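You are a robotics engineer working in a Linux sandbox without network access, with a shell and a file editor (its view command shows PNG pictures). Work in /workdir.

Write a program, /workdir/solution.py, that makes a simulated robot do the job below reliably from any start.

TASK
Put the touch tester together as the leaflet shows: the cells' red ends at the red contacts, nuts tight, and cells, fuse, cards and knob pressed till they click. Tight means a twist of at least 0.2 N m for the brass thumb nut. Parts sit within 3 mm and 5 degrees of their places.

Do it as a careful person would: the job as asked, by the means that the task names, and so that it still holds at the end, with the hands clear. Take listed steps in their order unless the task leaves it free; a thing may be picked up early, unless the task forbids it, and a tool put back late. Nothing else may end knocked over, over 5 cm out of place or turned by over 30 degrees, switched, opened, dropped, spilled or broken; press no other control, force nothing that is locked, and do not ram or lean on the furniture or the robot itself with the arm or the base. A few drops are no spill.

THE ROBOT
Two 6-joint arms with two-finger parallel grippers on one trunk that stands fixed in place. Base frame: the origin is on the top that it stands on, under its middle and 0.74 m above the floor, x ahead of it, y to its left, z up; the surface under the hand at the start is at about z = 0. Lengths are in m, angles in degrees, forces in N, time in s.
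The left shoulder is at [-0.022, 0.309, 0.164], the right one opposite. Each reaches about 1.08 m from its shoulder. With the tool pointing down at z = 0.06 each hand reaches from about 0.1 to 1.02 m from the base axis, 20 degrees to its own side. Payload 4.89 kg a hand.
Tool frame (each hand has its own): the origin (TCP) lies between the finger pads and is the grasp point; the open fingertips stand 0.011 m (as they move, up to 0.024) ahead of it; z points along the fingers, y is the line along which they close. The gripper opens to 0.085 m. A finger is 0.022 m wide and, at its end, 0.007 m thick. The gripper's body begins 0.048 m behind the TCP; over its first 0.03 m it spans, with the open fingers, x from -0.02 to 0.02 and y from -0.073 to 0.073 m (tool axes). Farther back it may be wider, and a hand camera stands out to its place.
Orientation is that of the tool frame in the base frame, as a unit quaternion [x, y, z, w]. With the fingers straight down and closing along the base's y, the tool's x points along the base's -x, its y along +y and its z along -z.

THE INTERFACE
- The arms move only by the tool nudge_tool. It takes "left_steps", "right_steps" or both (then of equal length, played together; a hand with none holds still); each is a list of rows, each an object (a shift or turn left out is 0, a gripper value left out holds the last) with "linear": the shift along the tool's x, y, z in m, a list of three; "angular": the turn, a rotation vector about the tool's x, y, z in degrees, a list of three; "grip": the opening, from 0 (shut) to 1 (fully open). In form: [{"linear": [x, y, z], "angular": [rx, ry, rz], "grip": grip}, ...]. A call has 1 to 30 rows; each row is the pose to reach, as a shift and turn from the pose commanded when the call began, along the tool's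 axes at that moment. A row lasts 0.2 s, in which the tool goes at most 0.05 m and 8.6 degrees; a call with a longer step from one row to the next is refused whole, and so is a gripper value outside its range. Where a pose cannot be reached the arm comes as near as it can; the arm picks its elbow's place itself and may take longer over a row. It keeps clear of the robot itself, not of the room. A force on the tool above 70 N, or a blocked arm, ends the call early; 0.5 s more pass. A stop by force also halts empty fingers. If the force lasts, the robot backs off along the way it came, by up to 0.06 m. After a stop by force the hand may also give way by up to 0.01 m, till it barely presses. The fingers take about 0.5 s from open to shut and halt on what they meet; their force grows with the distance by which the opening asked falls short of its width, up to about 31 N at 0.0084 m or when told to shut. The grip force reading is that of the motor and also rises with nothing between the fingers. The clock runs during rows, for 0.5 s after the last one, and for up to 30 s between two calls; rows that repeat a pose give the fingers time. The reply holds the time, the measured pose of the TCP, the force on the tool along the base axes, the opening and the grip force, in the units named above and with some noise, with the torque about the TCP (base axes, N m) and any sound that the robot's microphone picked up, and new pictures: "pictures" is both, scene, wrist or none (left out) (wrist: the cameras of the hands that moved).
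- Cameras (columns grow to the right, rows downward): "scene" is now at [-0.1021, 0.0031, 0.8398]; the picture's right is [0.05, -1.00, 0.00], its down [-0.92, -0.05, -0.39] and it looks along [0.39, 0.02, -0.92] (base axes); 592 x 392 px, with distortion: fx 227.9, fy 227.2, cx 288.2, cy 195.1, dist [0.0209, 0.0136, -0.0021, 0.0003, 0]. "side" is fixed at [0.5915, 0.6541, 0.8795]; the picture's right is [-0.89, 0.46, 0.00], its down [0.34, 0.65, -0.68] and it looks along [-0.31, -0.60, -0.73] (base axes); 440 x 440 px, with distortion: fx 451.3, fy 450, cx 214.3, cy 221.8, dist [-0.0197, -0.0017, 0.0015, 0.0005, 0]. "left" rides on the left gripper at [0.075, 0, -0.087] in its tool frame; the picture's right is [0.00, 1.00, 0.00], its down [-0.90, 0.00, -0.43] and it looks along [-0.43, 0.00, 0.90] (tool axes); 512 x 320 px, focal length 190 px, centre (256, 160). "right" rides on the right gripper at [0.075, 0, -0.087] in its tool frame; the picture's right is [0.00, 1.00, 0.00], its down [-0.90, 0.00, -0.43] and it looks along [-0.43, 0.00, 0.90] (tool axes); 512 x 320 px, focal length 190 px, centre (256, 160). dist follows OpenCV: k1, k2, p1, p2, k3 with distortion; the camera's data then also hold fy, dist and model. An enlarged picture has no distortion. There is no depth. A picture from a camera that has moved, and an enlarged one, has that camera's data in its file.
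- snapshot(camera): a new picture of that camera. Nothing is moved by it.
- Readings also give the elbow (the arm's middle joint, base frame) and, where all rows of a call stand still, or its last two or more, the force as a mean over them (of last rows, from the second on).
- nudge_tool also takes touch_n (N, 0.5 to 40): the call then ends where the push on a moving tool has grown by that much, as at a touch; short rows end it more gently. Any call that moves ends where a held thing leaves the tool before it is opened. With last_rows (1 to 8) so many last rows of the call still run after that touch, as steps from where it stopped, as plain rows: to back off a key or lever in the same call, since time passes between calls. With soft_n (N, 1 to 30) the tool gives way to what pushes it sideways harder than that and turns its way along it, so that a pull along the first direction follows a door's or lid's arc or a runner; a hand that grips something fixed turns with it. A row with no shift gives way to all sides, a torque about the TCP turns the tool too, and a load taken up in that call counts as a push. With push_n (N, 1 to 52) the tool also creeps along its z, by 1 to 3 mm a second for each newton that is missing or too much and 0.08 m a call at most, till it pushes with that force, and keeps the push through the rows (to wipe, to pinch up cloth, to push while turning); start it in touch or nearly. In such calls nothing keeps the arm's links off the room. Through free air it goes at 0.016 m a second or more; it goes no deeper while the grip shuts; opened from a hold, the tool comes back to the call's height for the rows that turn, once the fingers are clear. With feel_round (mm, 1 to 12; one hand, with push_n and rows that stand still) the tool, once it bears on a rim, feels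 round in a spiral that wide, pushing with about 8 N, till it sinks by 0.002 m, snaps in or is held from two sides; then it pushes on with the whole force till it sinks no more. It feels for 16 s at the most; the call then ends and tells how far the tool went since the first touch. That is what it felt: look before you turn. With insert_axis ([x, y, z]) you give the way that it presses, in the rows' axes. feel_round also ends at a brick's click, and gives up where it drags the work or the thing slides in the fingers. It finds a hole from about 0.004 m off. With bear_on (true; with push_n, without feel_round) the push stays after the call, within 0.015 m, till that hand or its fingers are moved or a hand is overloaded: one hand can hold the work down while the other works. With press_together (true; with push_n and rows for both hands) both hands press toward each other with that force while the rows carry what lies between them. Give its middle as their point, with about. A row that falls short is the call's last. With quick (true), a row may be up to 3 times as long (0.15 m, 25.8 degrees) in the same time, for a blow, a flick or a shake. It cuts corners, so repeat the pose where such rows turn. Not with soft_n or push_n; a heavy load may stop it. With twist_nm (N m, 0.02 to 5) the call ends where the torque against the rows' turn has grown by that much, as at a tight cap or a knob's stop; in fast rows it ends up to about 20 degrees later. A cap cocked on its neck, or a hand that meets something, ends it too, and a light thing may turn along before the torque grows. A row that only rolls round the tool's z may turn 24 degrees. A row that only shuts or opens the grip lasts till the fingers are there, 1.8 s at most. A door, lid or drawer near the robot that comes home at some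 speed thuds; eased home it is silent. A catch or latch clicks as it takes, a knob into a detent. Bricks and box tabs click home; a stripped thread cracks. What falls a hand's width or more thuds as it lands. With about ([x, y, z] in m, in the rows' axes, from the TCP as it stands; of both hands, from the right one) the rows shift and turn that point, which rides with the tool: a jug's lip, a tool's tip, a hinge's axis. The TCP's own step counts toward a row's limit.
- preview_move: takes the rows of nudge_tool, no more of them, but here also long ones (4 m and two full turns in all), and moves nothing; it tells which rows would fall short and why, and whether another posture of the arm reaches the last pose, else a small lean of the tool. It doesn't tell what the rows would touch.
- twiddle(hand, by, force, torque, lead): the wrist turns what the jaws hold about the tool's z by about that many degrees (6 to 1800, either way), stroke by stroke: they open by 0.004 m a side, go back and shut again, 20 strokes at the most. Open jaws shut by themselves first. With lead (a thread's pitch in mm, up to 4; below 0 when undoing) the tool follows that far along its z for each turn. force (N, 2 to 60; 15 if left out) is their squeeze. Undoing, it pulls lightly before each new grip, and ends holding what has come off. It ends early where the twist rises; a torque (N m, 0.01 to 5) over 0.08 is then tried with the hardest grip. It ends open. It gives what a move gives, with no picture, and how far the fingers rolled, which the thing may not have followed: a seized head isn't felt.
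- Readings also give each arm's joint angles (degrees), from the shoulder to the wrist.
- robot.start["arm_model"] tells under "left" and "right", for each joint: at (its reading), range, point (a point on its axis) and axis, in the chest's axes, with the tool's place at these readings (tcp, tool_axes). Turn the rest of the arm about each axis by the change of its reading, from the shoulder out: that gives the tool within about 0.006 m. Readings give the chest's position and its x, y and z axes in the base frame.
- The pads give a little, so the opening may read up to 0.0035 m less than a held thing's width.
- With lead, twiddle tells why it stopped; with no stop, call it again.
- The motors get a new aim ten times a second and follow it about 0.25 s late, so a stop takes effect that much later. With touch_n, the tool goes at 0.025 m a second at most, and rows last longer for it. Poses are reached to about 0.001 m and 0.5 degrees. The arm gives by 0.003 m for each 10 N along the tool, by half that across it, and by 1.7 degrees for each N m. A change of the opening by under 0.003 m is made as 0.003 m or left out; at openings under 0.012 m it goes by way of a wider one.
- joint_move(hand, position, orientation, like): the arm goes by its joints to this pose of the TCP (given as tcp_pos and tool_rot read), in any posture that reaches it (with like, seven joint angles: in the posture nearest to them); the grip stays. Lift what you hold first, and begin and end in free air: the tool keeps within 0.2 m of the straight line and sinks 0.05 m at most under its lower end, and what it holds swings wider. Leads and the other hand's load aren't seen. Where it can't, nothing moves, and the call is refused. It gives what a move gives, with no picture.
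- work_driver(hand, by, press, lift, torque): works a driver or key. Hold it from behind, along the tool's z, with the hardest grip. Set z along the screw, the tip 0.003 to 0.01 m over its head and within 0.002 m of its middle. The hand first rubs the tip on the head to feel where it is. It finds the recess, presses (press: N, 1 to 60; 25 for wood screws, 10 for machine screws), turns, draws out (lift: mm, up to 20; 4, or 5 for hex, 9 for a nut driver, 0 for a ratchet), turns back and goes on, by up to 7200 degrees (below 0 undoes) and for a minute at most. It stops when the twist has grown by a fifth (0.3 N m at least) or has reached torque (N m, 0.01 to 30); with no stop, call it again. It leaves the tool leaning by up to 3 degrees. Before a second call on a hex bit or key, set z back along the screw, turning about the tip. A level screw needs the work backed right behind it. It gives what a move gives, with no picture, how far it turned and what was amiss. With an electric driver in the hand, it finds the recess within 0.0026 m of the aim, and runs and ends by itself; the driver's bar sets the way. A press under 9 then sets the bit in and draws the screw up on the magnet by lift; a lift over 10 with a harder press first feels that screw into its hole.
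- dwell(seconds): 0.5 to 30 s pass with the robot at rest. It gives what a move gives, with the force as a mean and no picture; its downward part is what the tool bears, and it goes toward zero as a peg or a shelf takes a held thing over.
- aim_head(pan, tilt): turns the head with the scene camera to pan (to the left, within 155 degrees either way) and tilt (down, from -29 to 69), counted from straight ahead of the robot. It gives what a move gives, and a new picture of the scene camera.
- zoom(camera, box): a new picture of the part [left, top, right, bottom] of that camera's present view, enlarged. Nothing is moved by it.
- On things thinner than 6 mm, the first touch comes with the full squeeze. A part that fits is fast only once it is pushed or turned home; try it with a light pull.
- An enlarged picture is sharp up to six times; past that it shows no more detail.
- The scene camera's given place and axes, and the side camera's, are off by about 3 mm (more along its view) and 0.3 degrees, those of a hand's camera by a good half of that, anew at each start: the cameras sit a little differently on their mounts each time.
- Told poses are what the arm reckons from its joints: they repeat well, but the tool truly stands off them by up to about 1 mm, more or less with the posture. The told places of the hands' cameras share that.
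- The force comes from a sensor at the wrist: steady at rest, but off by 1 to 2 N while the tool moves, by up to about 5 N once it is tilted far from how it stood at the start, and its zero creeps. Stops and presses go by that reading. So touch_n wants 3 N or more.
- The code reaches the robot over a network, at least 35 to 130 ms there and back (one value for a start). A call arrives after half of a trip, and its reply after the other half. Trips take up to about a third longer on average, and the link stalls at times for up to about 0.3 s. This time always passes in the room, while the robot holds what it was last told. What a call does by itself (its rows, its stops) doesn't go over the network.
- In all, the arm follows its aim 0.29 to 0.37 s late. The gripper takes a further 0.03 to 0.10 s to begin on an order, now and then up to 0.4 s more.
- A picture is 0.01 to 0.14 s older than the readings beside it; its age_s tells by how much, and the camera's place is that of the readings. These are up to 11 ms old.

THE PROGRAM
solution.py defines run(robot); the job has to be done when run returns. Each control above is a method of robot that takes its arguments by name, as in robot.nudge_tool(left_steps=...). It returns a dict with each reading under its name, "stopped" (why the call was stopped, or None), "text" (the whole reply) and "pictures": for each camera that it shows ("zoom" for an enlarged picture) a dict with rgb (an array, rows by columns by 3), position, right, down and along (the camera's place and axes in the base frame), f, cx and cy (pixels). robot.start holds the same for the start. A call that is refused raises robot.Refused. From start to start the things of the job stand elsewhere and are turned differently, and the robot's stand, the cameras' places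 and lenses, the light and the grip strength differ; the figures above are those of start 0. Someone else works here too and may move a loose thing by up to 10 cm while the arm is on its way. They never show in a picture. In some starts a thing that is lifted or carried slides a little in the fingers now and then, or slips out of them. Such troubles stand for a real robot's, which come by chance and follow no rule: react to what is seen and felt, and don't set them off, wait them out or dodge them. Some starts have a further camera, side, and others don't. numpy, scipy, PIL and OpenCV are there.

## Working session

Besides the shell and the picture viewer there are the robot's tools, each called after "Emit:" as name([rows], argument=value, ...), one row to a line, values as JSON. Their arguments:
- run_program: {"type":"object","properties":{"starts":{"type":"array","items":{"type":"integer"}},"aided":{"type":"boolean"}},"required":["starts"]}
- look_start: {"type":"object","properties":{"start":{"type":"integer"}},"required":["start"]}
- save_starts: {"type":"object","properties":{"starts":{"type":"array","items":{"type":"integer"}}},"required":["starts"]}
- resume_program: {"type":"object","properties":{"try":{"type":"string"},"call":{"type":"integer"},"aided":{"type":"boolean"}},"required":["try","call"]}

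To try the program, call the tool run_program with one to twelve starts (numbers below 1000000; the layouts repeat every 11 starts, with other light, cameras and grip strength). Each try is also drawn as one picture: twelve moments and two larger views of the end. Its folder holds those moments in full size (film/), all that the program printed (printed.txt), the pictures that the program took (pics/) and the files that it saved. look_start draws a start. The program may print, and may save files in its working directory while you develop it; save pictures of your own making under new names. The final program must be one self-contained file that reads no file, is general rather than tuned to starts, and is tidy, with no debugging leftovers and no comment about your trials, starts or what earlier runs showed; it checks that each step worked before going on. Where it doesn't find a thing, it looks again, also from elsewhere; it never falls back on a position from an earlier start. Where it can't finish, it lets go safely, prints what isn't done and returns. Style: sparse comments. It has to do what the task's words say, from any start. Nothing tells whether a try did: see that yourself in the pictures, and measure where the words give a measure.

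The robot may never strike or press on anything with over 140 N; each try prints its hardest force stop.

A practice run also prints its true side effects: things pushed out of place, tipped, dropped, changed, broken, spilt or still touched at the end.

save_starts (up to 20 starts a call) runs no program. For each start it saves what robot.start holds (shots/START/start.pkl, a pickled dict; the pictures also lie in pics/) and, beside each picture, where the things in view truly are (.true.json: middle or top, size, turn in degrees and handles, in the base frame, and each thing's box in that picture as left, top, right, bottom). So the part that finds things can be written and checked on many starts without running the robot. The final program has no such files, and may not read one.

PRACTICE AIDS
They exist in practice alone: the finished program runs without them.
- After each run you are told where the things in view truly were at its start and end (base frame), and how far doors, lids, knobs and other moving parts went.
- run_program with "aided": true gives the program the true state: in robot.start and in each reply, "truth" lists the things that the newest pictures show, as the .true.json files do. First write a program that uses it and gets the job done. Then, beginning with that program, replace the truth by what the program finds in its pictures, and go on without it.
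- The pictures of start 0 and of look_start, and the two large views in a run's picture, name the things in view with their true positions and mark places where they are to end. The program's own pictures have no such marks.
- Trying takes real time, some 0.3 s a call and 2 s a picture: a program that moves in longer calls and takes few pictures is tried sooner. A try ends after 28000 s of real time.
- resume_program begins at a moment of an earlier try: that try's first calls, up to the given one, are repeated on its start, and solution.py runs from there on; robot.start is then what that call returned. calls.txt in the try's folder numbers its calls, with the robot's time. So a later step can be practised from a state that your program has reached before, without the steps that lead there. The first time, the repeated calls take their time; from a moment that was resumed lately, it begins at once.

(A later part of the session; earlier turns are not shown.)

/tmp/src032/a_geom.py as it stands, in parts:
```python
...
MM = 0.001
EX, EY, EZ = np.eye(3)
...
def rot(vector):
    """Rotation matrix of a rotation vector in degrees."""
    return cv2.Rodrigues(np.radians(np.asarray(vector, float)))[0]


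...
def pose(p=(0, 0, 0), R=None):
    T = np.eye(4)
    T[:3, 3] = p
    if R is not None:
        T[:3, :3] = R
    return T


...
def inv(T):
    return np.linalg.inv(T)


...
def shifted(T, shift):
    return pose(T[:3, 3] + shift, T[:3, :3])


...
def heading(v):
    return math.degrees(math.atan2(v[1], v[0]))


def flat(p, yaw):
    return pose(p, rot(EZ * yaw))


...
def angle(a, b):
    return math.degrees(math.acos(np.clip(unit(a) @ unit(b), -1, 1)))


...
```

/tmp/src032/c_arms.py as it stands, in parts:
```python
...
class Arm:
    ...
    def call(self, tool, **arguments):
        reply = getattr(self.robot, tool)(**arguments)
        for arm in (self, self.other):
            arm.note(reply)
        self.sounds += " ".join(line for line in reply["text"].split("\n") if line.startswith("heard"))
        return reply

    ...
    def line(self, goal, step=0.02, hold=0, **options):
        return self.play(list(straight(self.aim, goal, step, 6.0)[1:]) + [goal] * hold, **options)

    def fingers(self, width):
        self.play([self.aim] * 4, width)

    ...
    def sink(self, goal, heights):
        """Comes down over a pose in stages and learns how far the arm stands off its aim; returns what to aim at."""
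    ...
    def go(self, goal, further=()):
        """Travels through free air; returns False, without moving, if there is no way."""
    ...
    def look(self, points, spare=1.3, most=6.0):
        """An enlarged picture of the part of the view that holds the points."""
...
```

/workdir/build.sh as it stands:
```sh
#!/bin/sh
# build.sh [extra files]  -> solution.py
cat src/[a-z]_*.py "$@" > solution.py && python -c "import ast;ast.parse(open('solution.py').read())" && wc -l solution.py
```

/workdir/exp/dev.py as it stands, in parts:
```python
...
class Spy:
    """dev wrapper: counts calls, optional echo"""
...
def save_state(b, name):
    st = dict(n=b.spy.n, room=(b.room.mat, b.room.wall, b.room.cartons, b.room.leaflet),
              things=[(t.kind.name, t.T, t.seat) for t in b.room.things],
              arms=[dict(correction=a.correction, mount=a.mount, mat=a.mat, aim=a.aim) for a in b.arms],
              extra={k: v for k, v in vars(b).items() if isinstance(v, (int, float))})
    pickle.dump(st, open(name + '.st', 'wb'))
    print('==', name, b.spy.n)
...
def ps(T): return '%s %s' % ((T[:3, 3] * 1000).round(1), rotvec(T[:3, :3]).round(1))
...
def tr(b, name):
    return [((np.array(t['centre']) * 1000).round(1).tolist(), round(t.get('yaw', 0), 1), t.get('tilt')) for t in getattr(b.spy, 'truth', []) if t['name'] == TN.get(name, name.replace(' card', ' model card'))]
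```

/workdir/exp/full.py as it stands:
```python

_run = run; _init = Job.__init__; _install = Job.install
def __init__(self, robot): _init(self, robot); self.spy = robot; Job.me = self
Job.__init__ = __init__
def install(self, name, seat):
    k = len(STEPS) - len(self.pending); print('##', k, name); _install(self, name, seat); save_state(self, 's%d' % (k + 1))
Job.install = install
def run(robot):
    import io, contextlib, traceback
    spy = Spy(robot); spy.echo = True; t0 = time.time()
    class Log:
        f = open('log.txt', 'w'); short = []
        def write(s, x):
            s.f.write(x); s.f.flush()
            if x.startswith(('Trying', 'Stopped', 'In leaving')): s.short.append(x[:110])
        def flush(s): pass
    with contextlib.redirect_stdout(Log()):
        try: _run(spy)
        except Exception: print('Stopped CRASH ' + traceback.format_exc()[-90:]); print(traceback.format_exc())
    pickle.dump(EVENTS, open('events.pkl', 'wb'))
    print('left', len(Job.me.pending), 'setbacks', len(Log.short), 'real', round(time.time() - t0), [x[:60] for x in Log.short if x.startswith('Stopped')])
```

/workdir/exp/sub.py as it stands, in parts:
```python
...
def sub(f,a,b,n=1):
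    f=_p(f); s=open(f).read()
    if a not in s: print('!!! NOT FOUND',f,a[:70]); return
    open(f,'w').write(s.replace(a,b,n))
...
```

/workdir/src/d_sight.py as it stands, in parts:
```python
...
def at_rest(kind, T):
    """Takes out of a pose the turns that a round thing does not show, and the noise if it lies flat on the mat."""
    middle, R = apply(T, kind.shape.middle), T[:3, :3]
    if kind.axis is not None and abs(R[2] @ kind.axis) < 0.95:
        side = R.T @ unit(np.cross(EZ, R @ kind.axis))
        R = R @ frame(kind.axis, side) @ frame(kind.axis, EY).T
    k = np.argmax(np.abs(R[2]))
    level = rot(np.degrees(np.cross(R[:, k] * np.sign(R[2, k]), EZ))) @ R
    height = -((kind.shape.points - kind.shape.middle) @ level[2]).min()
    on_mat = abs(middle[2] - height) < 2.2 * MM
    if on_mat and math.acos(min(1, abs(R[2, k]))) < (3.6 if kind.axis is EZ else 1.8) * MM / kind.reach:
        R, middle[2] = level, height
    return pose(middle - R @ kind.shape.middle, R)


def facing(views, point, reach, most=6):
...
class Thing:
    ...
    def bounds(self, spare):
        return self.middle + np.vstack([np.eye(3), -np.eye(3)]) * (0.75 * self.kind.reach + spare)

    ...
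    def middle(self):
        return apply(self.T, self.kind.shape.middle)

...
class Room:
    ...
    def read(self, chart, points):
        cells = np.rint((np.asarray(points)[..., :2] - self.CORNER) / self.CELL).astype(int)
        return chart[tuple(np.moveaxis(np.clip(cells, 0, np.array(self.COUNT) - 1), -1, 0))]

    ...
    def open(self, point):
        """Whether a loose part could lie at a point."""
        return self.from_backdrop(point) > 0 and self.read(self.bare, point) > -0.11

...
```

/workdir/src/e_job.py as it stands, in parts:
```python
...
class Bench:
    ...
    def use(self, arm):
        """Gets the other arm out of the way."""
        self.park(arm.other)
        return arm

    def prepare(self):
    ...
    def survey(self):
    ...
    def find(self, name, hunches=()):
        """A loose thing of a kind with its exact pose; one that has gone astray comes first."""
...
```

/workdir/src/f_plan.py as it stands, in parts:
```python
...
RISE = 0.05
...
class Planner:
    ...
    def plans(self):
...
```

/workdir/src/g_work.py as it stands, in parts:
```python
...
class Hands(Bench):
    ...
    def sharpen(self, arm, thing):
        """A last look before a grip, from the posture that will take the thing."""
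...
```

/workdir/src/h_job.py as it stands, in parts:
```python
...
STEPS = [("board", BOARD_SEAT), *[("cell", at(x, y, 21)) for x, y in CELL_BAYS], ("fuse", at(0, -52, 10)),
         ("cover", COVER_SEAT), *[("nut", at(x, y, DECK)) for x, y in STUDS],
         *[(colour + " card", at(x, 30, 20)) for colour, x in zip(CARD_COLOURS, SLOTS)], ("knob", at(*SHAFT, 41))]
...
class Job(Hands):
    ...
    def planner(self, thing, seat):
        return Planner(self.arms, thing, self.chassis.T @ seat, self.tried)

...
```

```bash
cd /workdir && cat exp/sub.py && cat > exp/e40.py <<'EOF'

def run(robot):
    spy = Spy(robot); b = Job(spy); b.spy = spy
    b.prepare(); b.survey(); b.chassis = b.find('chassis'); save_state(b, 's0')
    def FM(arm):
        r = arm.call('dwell', seconds=0.5)
        return np.array(arm.force), np.array(r[arm.name + '_moment']), r
    first = True
    for name, seat in (STEPS[9], STEPS[7]):
        t = b.find(name); print(name, ps(t.T), tr(b, name))
        T0 = flat((*t.T[:2, 3], 0.005), heading(t.T[:3, 0])); t.T = T0
        plan = b.planner(t, seat).plans()[0]; arm, grip, way = plan.arm, plan.grip, plan.take
        b.use(arm).fingers(way.opening); arm.go(shifted(way.T, EZ * RISE), [way.T])
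        for tilt, yaw in ((0, 0), (1.5, 0), (-1.5, 0), (2.5, 0), (-2.5, 0), (0, 3), (4, 0), (-4, 0)):
            t.T = T0; turn = inv(T0) @ way.part
            b.sharpen(arm, t); est = t.T.copy(); T0 = flat((*t.T[:2, 3], 0.005), heading(t.T[:3, 0]))
            goal = T0 @ turn @ grip.T @ pose(R=rot(EX * tilt) @ rot(EZ * yaw))
            aim = arm.sink(goal, (0.042, 0.034)); arm.line(aim, 0.004, hold=1, touch_n=6)
            f0, m0, r = FM(arm)
            if first: print(r['text']); first = False
            arm.fingers(0); f1, m1, _ = FM(arm); out = [(f1 - f0)[2].round(2)]; mom = [np.linalg.norm(m1 - m0).round(3)]
            for z in (4, 10, 20):
                arm.line(shifted(aim, EZ * z * MM), 0.006, hold=1); f, m, _ = FM(arm); out.append((f - f0)[2].round(2)); mom.append(np.linalg.norm(m - m0).round(3))
            arm.look(t.bounds(0.05)); h = [(np.round(np.array(x['centre']) * 1000, 1).tolist(), x.get('tilt')) for x in spy.truth if 'holder' in x['name'] and 'card' in x['name']]
            print(tilt, yaw, 'est lean %.1f' % angle(est[:3, 2], EZ), 'Fz', *out, 'M', *mom, h)
            arm.line(aim, 0.003, hold=1, touch_n=6); arm.fingers(way.opening); arm.line(shifted(T0 @ turn @ grip.T, EZ * RISE), 0.008, hold=1)
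EOF
./build.sh exp/dev.py exp/e40.py
```

```text
import glob as _g
def _p(f): return _g.glob('/workdir/src/'+f.replace('src/','')+'*')[0]
def sub(f,a,b,n=1):
    f=_p(f); s=open(f).read()
    if a not in s: print('!!! NOT FOUND',f,a[:70]); return
    open(f,'w').write(s.replace(a,b,n))
def between(f,a,b,new):
    f=_p(f); s=open(f).read()
    if a not in s or (b and b not in s[s.index(a):]): print('!!! NOT FOUND',f,a[:70]); return
    i=s.index(a); j=s.index(b,i) if b else len(s); open(f,'w').write(s[:i]+new+s[j:])
A,P,K,C,D,E_,F,G,H='a_','b_parts.py','b_partskinds','c_','d_','e_','f_','g_','h_'
2415 solution.py
```

Emit:
run_program(starts=[51,2], aided=true)

```text
start 51: the program crashed; ended at 489 s after 362 calls; force stops 0; side effects: none; picture: runs/033_start51/film.png
truly, at the start (base frame, m): touch tester chassis middle [0.22, 0.141, 0.026], turned -84.0 degrees; main board middle [0.124, -0.093, 0.025], turned -174.0 degrees; tester cover middle [0.297, 0.407, 0.014], turned 77.0 degrees; cell middle [0.11, -0.201, 0.009], turned 25.0 degrees; cell middle [0.249, -0.305, 0.009], turned -34.0 degrees; fuse middle [0.247, -0.076, 0.008], turned 0.0 degrees; brass thumb nut middle [0.257, 0.572, 0.007], turned 31.0 degrees; brass thumb nut middle [0.339, 0.57, 0.007], turned -79.0 degrees; round knob middle [0.382, 0.62, 0.008], turned 126.0 degrees; red model card middle [0.373, 0.02, 0.026], turned -90.0 degrees; blue model card middle [0.372, -0.076, 0.026], turned -90.0 degrees; yellow model card middle [0.372, -0.044, 0.026], turned -90.0 degrees; white model card middle [0.373, 0.051, 0.026], turned -90.0 degrees; tester leaflet middle [0.531, 0.162, 0.133], turned -87.0 degrees; slotted card holder middle [0.372, -0.013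, 0.009], turned -90.0 degrees; sealed cragfil carton middle [0.621, -0.155, 0.052], turned -89.0 degrees
truly, at the end (base frame, m): touch tester chassis middle [0.22, 0.141, 0.026], turned -84.0 degrees; main board middle [0.124, -0.093, 0.025], turned -174.0 degrees; tester cover middle [0.297, 0.407, 0.014], turned 77.0 degrees; cell middle [0.11, -0.201, 0.009], turned 25.0 degrees; cell middle [0.249, -0.305, 0.009], turned -34.0 degrees; fuse middle [0.247, -0.076, 0.008], turned 0.0 degrees; brass thumb nut middle [0.257, 0.572, 0.007], turned 31.0 degrees; brass thumb nut middle [0.339, 0.57, 0.007], turned -79.0 degrees; round knob middle [0.382, 0.62, 0.008], turned 126.0 degrees; red model card middle [0.418, 0.055, 0.017], turned 8.0 degrees; blue model card middle [0.337, -0.072, 0.025], turned -89.0 degrees; yellow model card middle [0.334, -0.022, 0.004], turned -1.0 degrees; white model card middle [0.343, 0.082, 0.004], turned 55.0 degrees; slotted card holder middle [0.382, -0.011, 0.009], turned -93.0 degrees; tester leaflet middle [0.531, 0.162, 0.133], turned -87.0 degrees; ribbed board rest middle [0.213, -0.075, 0.007], turned -90.0 degrees
force: [-0.4, 0.3, -1.2]
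right_mean force: [-0.3, 0.13, -1.13]
right_moment: [-0.02, -0.05, 0.01]
right_gripper_width: 0.0853
right_gripper_force: 0.1
right_joint angles: [-38.5, -22.6, 0.0, 107.4, 85.1, 90.0, -38.7]
right_elbow: [-0.0633, -0.313, 0.5561]
chest position: [0.0001, -0.0001, 0.1642]
chest axes: [[1.0, 0.0, 0.0], [0.0, 1.0, 0.0], [0.0, 0.0, 1.0]]
head pan, tilt: [19.5, 67.0]
0 0 est lean 0.6 Fz 0.01 -0.04 0.05 -0.35 M 0.072 0.065 0.051 0.058 [([372.0, -12.0, 9.0], 0)]
1.5 0 est lean 0.6 Fz 0.58 -0.28 -0.5 -0.87 M 0.081 0.075 0.024 0.052 [([372.0, -13.0, 9.0], 0)]
-1.5 0 est lean 0.1 Fz -0.01 -0.89 -0.81 -0.79 M 0.136 0.081 0.083 0.102 [([372.0, -11.0, 9.0], 0)]
2.5 0 est lean 0.3 Fz 0.7 -0.83 -0.73 -0.66 M 0.083 0.041 0.046 0.02 [([373.0, -14.0, 9.0], 0)]
-2.5 0 est lean 0.1 Fz -0.1 -0.7 -0.71 -0.95 M 0.05 0.054 0.037 0.064 [([373.0, -11.0, 9.0], 0)]
0 3 est lean 0.2 Fz -0.11 -0.65 -0.7 -0.72 M 0.037 0.061 0.105 0.061 [([374.0, -12.0, 9.0], 0)]
4 0 est lean 0.4 Fz 0.11 -0.77 -0.5 -0.69 M 0.146 0.037 0.047 0.057 [([374.0, -15.0, 9.0], 0)]
-4 0 est lean 0.0 Fz -0.02 -3.12 -3.45 -3.35 M 0.188 0.175 0.143 0.071 [([373.0, -10.0, 29.0], 0)]
red card [371.5  21.3   5.2] [-1.7  1.5 90.1] [([372.0, 22.0, 26.0], -90.0, 3)]
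0 0 est lean 0.1 Fz 0.43 -0.7 -0.73 -0.63 M 0.109 0.022 0.046 0.036 [([373.0, -9.0, 9.0], 0)]
1.5 0 est lean 0.6 Fz 0.1 -0.63 -0.74 -0.86 M 0.061 0.051 0.065 0.062 [([373.0, -11.0, 9.0], 0)]
-1.5 0 est lean 0.6 Fz 0.07 -0.37 -0.12 -0.57 M 0.041 0.055 0.087 0.046 [([373.0, -11.0, 9.0], 0)]
2.5 0 est lean 0.1 Fz 0.04 -0.6 -0.62 -0.43 M 0.073 0.042 0.042 0.032 [([373.0, -15.0, 9.0], 0)]
-2.5 0 est lean 0.1 Fz 0.15 -0.59 -0.51 -0.54 M 0.112 0.051 0.0 0.024 [([372.0, -9.0, 9.0], 0)]
0 3 est lean 0.1 Fz -0.1 -0.17 -0.71 -1.06 M 0.022 0.033 0.022 0.03 [([370.0, -7.0, 9.0], 0)]
4 0 est lean 0.8 Fz 0.08 -2.54 -2.29 -0.48 M 0.137 0.099 0.144 0.037 [([382.0, -11.0, 9.0], 0)]
Traceback (most recent call last):
  File "solution.py", line 2405, in run
    b.sharpen(arm, t); est = t.T.copy(); T0 = flat((*t.T[:2, 3], 0.005), heading(t.T[:3, 0]))
    ~~~~~~~~~^^^^^^^^
  File "solution.py", line 1879, in sharpen
    raise Setback(f"the {thing.kind.name} is no longer where it was")
<run_path>.Setback: the red card is no longer where it was

start 2: the program ran to its end; ended at 677 s after 554 calls; force stops 0; side effects: none; picture: runs/033_start2/film.png
truly, at the start (base frame, m): touch tester chassis middle [0.308, 0.058, 0.026], turned -82.0 degrees; main board middle [0.083, -0.174, 0.026], turned -84.0 degrees; tester cover middle [0.309, 0.31, 0.014], turned -7.0 degrees; cell middle [0.16, -0.343, 0.009], turned 65.0 degrees; cell middle [0.254, -0.208, 0.009], turned 116.0 degrees; fuse middle [0.293, -0.132, 0.003], turned -85.0 degrees; brass thumb nut middle [0.355, 0.555, 0.007], turned 74.0 degrees; brass thumb nut middle [0.376, 0.473, 0.007], turned 126.0 degrees; round knob middle [0.199, 0.441, 0.008], turned -107.0 degrees; red model card middle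 [0.387, -0.147, 0.026], turned -82.0 degrees; blue model card middle [0.401, -0.242, 0.026], turned -82.0 degrees; yellow model card middle [0.396, -0.21, 0.026], turned -82.0 degrees; white model card middle [0.382, -0.116, 0.026], turned -82.0 degrees; sealed ampelvo carton middle [0.611, 0.36, 0.051], turned -92.0 degrees; sealed cragfil carton middle [0.621, -0.255, 0.052], turned -89.0 degrees; sealed cragfil carton middle [0.617, -0.385, 0.052], turned -93.0 degrees
truly, at the end (base frame, m): touch tester chassis middle [0.308, 0.058, 0.026], turned -82.0 degrees; main board middle [0.083, -0.174, 0.026], turned -84.0 degrees; tester cover middle [0.309, 0.31, 0.014], turned -7.0 degrees; cell middle [0.16, -0.343, 0.009], turned 65.0 degrees; cell middle [0.254, -0.208, 0.009], turned 116.0 degrees; fuse middle [0.293, -0.132, 0.003], turned -85.0 degrees; brass thumb nut middle [0.355, 0.555, 0.007], turned 74.0 degrees; brass thumb nut middle [0.376, 0.473, 0.007], turned 126.0 degrees; round knob middle [0.199, 0.441, 0.008], turned -107.0 degrees; red model card middle [0.434, -0.132, 0.026], turned -84.0 degrees; blue model card middle [0.395, -0.24, 0.028], turned -81.0 degrees; yellow model card middle [0.356, -0.286, 0.004], turned 109.0 degrees; white model card middle [0.419, -0.074, 0.004], turned 122.0 degrees; slotted card holder middle [0.38, -0.178, 0.009], turned -82.0 degrees; tester leaflet middle [0.56, 0.029, 0.133], turned -94.0 degrees; sealed cragfil carton middle [0.621, -0.255, 0.052], turned -89.0 degrees
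10.0, 26.0], -82.0, 1)]
t: 128.3
left_tcp_pos: [0.3999, 0.5197, 0.3502]
left_tool_rot: [0.002, 1.0, 0.001, 0.0]
left_ft_force: [-0.2, -1.1, 0.0]
left_mean force: [-0.23, -1.17, -0.17]
left_moment: [0.17, -0.04, -0.02]
left_gripper_width: 0.0853
left_gripper_force: 0.1
left_joint angles: [-38.5, -22.5, 0.0, 107.3, 84.9, 90.1, -38.7]
left_elbow: [-0.063, 0.3131, 0.557]
right_tcp_pos: [0.3973, -0.2105, 0.0573]
right_tool_rot: [-0.078, 0.997, 0.002, 0.001]
right_ft_force: [-0.6, 0.3, 0.5]
right_mean force: [-0.6, 0.18, 1.1]
right_moment: [-0.04, -0.09, 0.01]
right_gripper_width: 0.0224
right_gripper_force: 0.0
right_joint angles: [12.0, 1.2, 0.0, 136.4, 137.7, 89.8, 3.1]
right_elbow: [0.0671, -0.4106, 0.5891]
chest position: [0.0001, -0.0001, 0.164]
chest axes: [[1.0, 0.0, 0.0], [0.0, 1.0, 0.0], [0.0, 0.0, 1.0]]
head pan, tilt: [1.1, 67.3]
0 0 est lean 0.6 Fz -0.06 0.06 -1.43 -0.74 M 0.046 0.06 0.176 0.133 [([392.0, -179.0, 9.0], 0)]
1.5 0 est lean 0.3 Fz 0.04 -0.33 -0.27 -0.42 M 0.122 0.197 0.139 0.17 [([392.0, -181.0, 9.0], 0)]
-1.5 0 est lean 0.1 Fz 0.53 -0.47 -0.29 -1.08 M 0.085 0.083 0.152 0.071 [([391.0, -179.0, 9.0], 0)]
2.5 0 est lean 0.1 Fz -0.14 -0.39 -0.17 -0.21 M 0.041 0.157 0.139 0.195 [([392.0, -180.0, 9.0], 0)]
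-2.5 0 est lean 0.1 Fz 0.72 0.6 0.7 0.83 M 0.165 0.292 0.189 0.222 [([391.0, -176.0, 9.0], 0)]
0 3 est lean 0.1 Fz 1.0 -0.29 -0.32 -0.2 M 0.127 0.055 0.06 0.073 [([392.0, -176.0, 9.0], 0)]
4 0 est lean 0.2 Fz 0.57 0.68 0.21 -1.15 M 0.205 0.059 0.119 0.059 [([393.0, -181.0, 9.0], 0)]
-4 0 est lean 0.0 Fz -0.28 -2.12 -2.16 -3.1 M 0.063 0.206 0.096 0.051 [([386.0, -177.0, 21.0], 30)]
red card [ 420.4 -138.1   41.1] [-114.8   97.   -40.1] [([433.0, -138.0, 26.0], -82.0, 142)]
0 0 est lean 0.0 Fz -0.03 -0.15 -0.93 -1.02 M 0.014 0.201 0.144 0.23 [([380.0, -178.0, 9.0], 0)]
1.5 0 est lean 0.0 Fz 0.38 0.04 -0.09 0.0 M 0.046 0.055 0.127 0.177 [([380.0, -178.0, 9.0], 0)]
-1.5 0 est lean 0.0 Fz 0.44 -0.41 -0.67 -0.73 M 0.05 0.055 0.095 0.095 [([380.0, -178.0, 9.0], 0)]
2.5 0 est lean 0.0 Fz 1.64 1.02 -1.5 -0.94 M 0.033 0.135 0.125 0.123 [([380.0, -178.0, 9.0], 0)]
-2.5 0 est lean 0.0 Fz 0.16 -0.98 -0.95 -0.64 M 0.067 0.03 0.142 0.109 [([380.0, -178.0, 9.0], 0)]
0 3 est lean 0.0 Fz -0.5 -0.93 -1.02 -1.07 M 0.086 0.114 0.195 0.091 [([380.0, -178.0, 9.0], 0)]
4 0 est lean 0.0 Fz -0.66 -1.96 -2.18 -1.78 M 0.057 0.114 0.152 0.214 [([380.0, -178.0, 9.0], 0)]
-4 0 est lean 0.0 Fz 0.16 -1.18 -0.64 -1.19 M 0.024 0.087 0.083 0.168 [([380.0, -178.0, 9.0], 0)]
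```

```bash
cd /workdir && python - <<'EOF'
exec(open('exp/sub.py').read())
sub(D,'''    """Takes out of a pose the turns that a round thing does not show, and the noise if it lies flat on the mat."""''',
'''    """Takes out of a pose the turns that a round thing does not show, the noise if it lies flat on the mat,
    and the lean of a card in a slot, which would jam if drawn out so."""''')
sub(D,'''        R, middle[2] = level, height
''','''        R, middle[2] = level, height
    elif kind.standing is not kind.shape and R[2, 2] > 0.995:
        R = level
''')
EOF
rm -rf /tmp/src034; cp -r src /tmp/src034; ./build.sh exp/dev.py exp/trace.py exp/rec.py exp/full.py; cat lg.py st.py
```

```text
2501 solution.py
import sys,glob,re
# lg.py RUNPREFIX [context]  : setbacks per run
ctx=int(sys.argv[2]) if len(sys.argv)>2 else 1
for f in sorted(glob.glob(f'runs/{sys.argv[1]}*/log.txt')):
    L=[l.rstrip() for l in open(f)]; print('=====',f.split('/')[1]); step=''; last=None; shown=-1
    for i,l in enumerate(L):
        if l.startswith('##'): step=l[3:]
        bad=l.startswith(('Trying','Stopped','In leaving','refused')) or 'insert False' in l or 'clicked False' in l or re.search(r'inspect .* False',l) or 'search' in l or 'thud' in l or 'crack' in l or 'hardest' in l
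        if bad:
            for j in range(max(shown+1,i-ctx),i+1):
                t=re.sub(r'\s+',' ',L[j]).replace('hand would fall short: ','').replace('the arm would meet ','').replace('Trying again: ','!! ')
                t=re.sub(r'row [\d, ]+\(','(',t); t=re.sub(r'; no clear posture.*|; the commanded.*','',t)
                print(f'{step:>10s}|',t[:150])
            shown=i
import glob,re,sys,collections,numpy as np
np.set_printoptions(suppress=True,linewidth=200)
G=collections.defaultdict(list); I=collections.defaultdict(list)
def vec(s): return np.array([float(x) for x in s.split()])
for f in sorted(glob.glob(f'runs/{sys.argv[1]}*/log.txt')):
    for l in open(f):
        if l.startswith('##'): step=l.split()[-1]
        m=re.search(r'gauge (\S+) slide \[(.*?)\] \[(.*?)\]',l)
        if m: s=vec(m[2]); G[step].append((s@(-.62,0,.78),s@(.78,0,.62),vec(m[3])[1],float(m[1])))
        m=re.search(r'insert (\w+) touch \[(.*?)\].*end \[(.*?)\]',l)
        if m and (np.abs(vec(m[2])-vec(m[3])).max()>0.3 or m[1]=='False'): I[step].append(f"{f.split('/')[1][4:]}:{m[1][0]} h{vec(m[2])[2]} ->{vec(m[3])}")
for k,v in G.items():
    v=np.array(v); print(k,len(v),'ray',np.percentile(v[:,0],[0,25,50,75,100]).round(1),'perp',np.percentile(v[:,1],[0,25,50,75,100]).round(1),'rot',np.percentile(v[:,2],[0,50,100]).round(1),'score',np.percentile(v[:,3],[0,50]).round(2))
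for k,v in I.items(): print(k,v)
```

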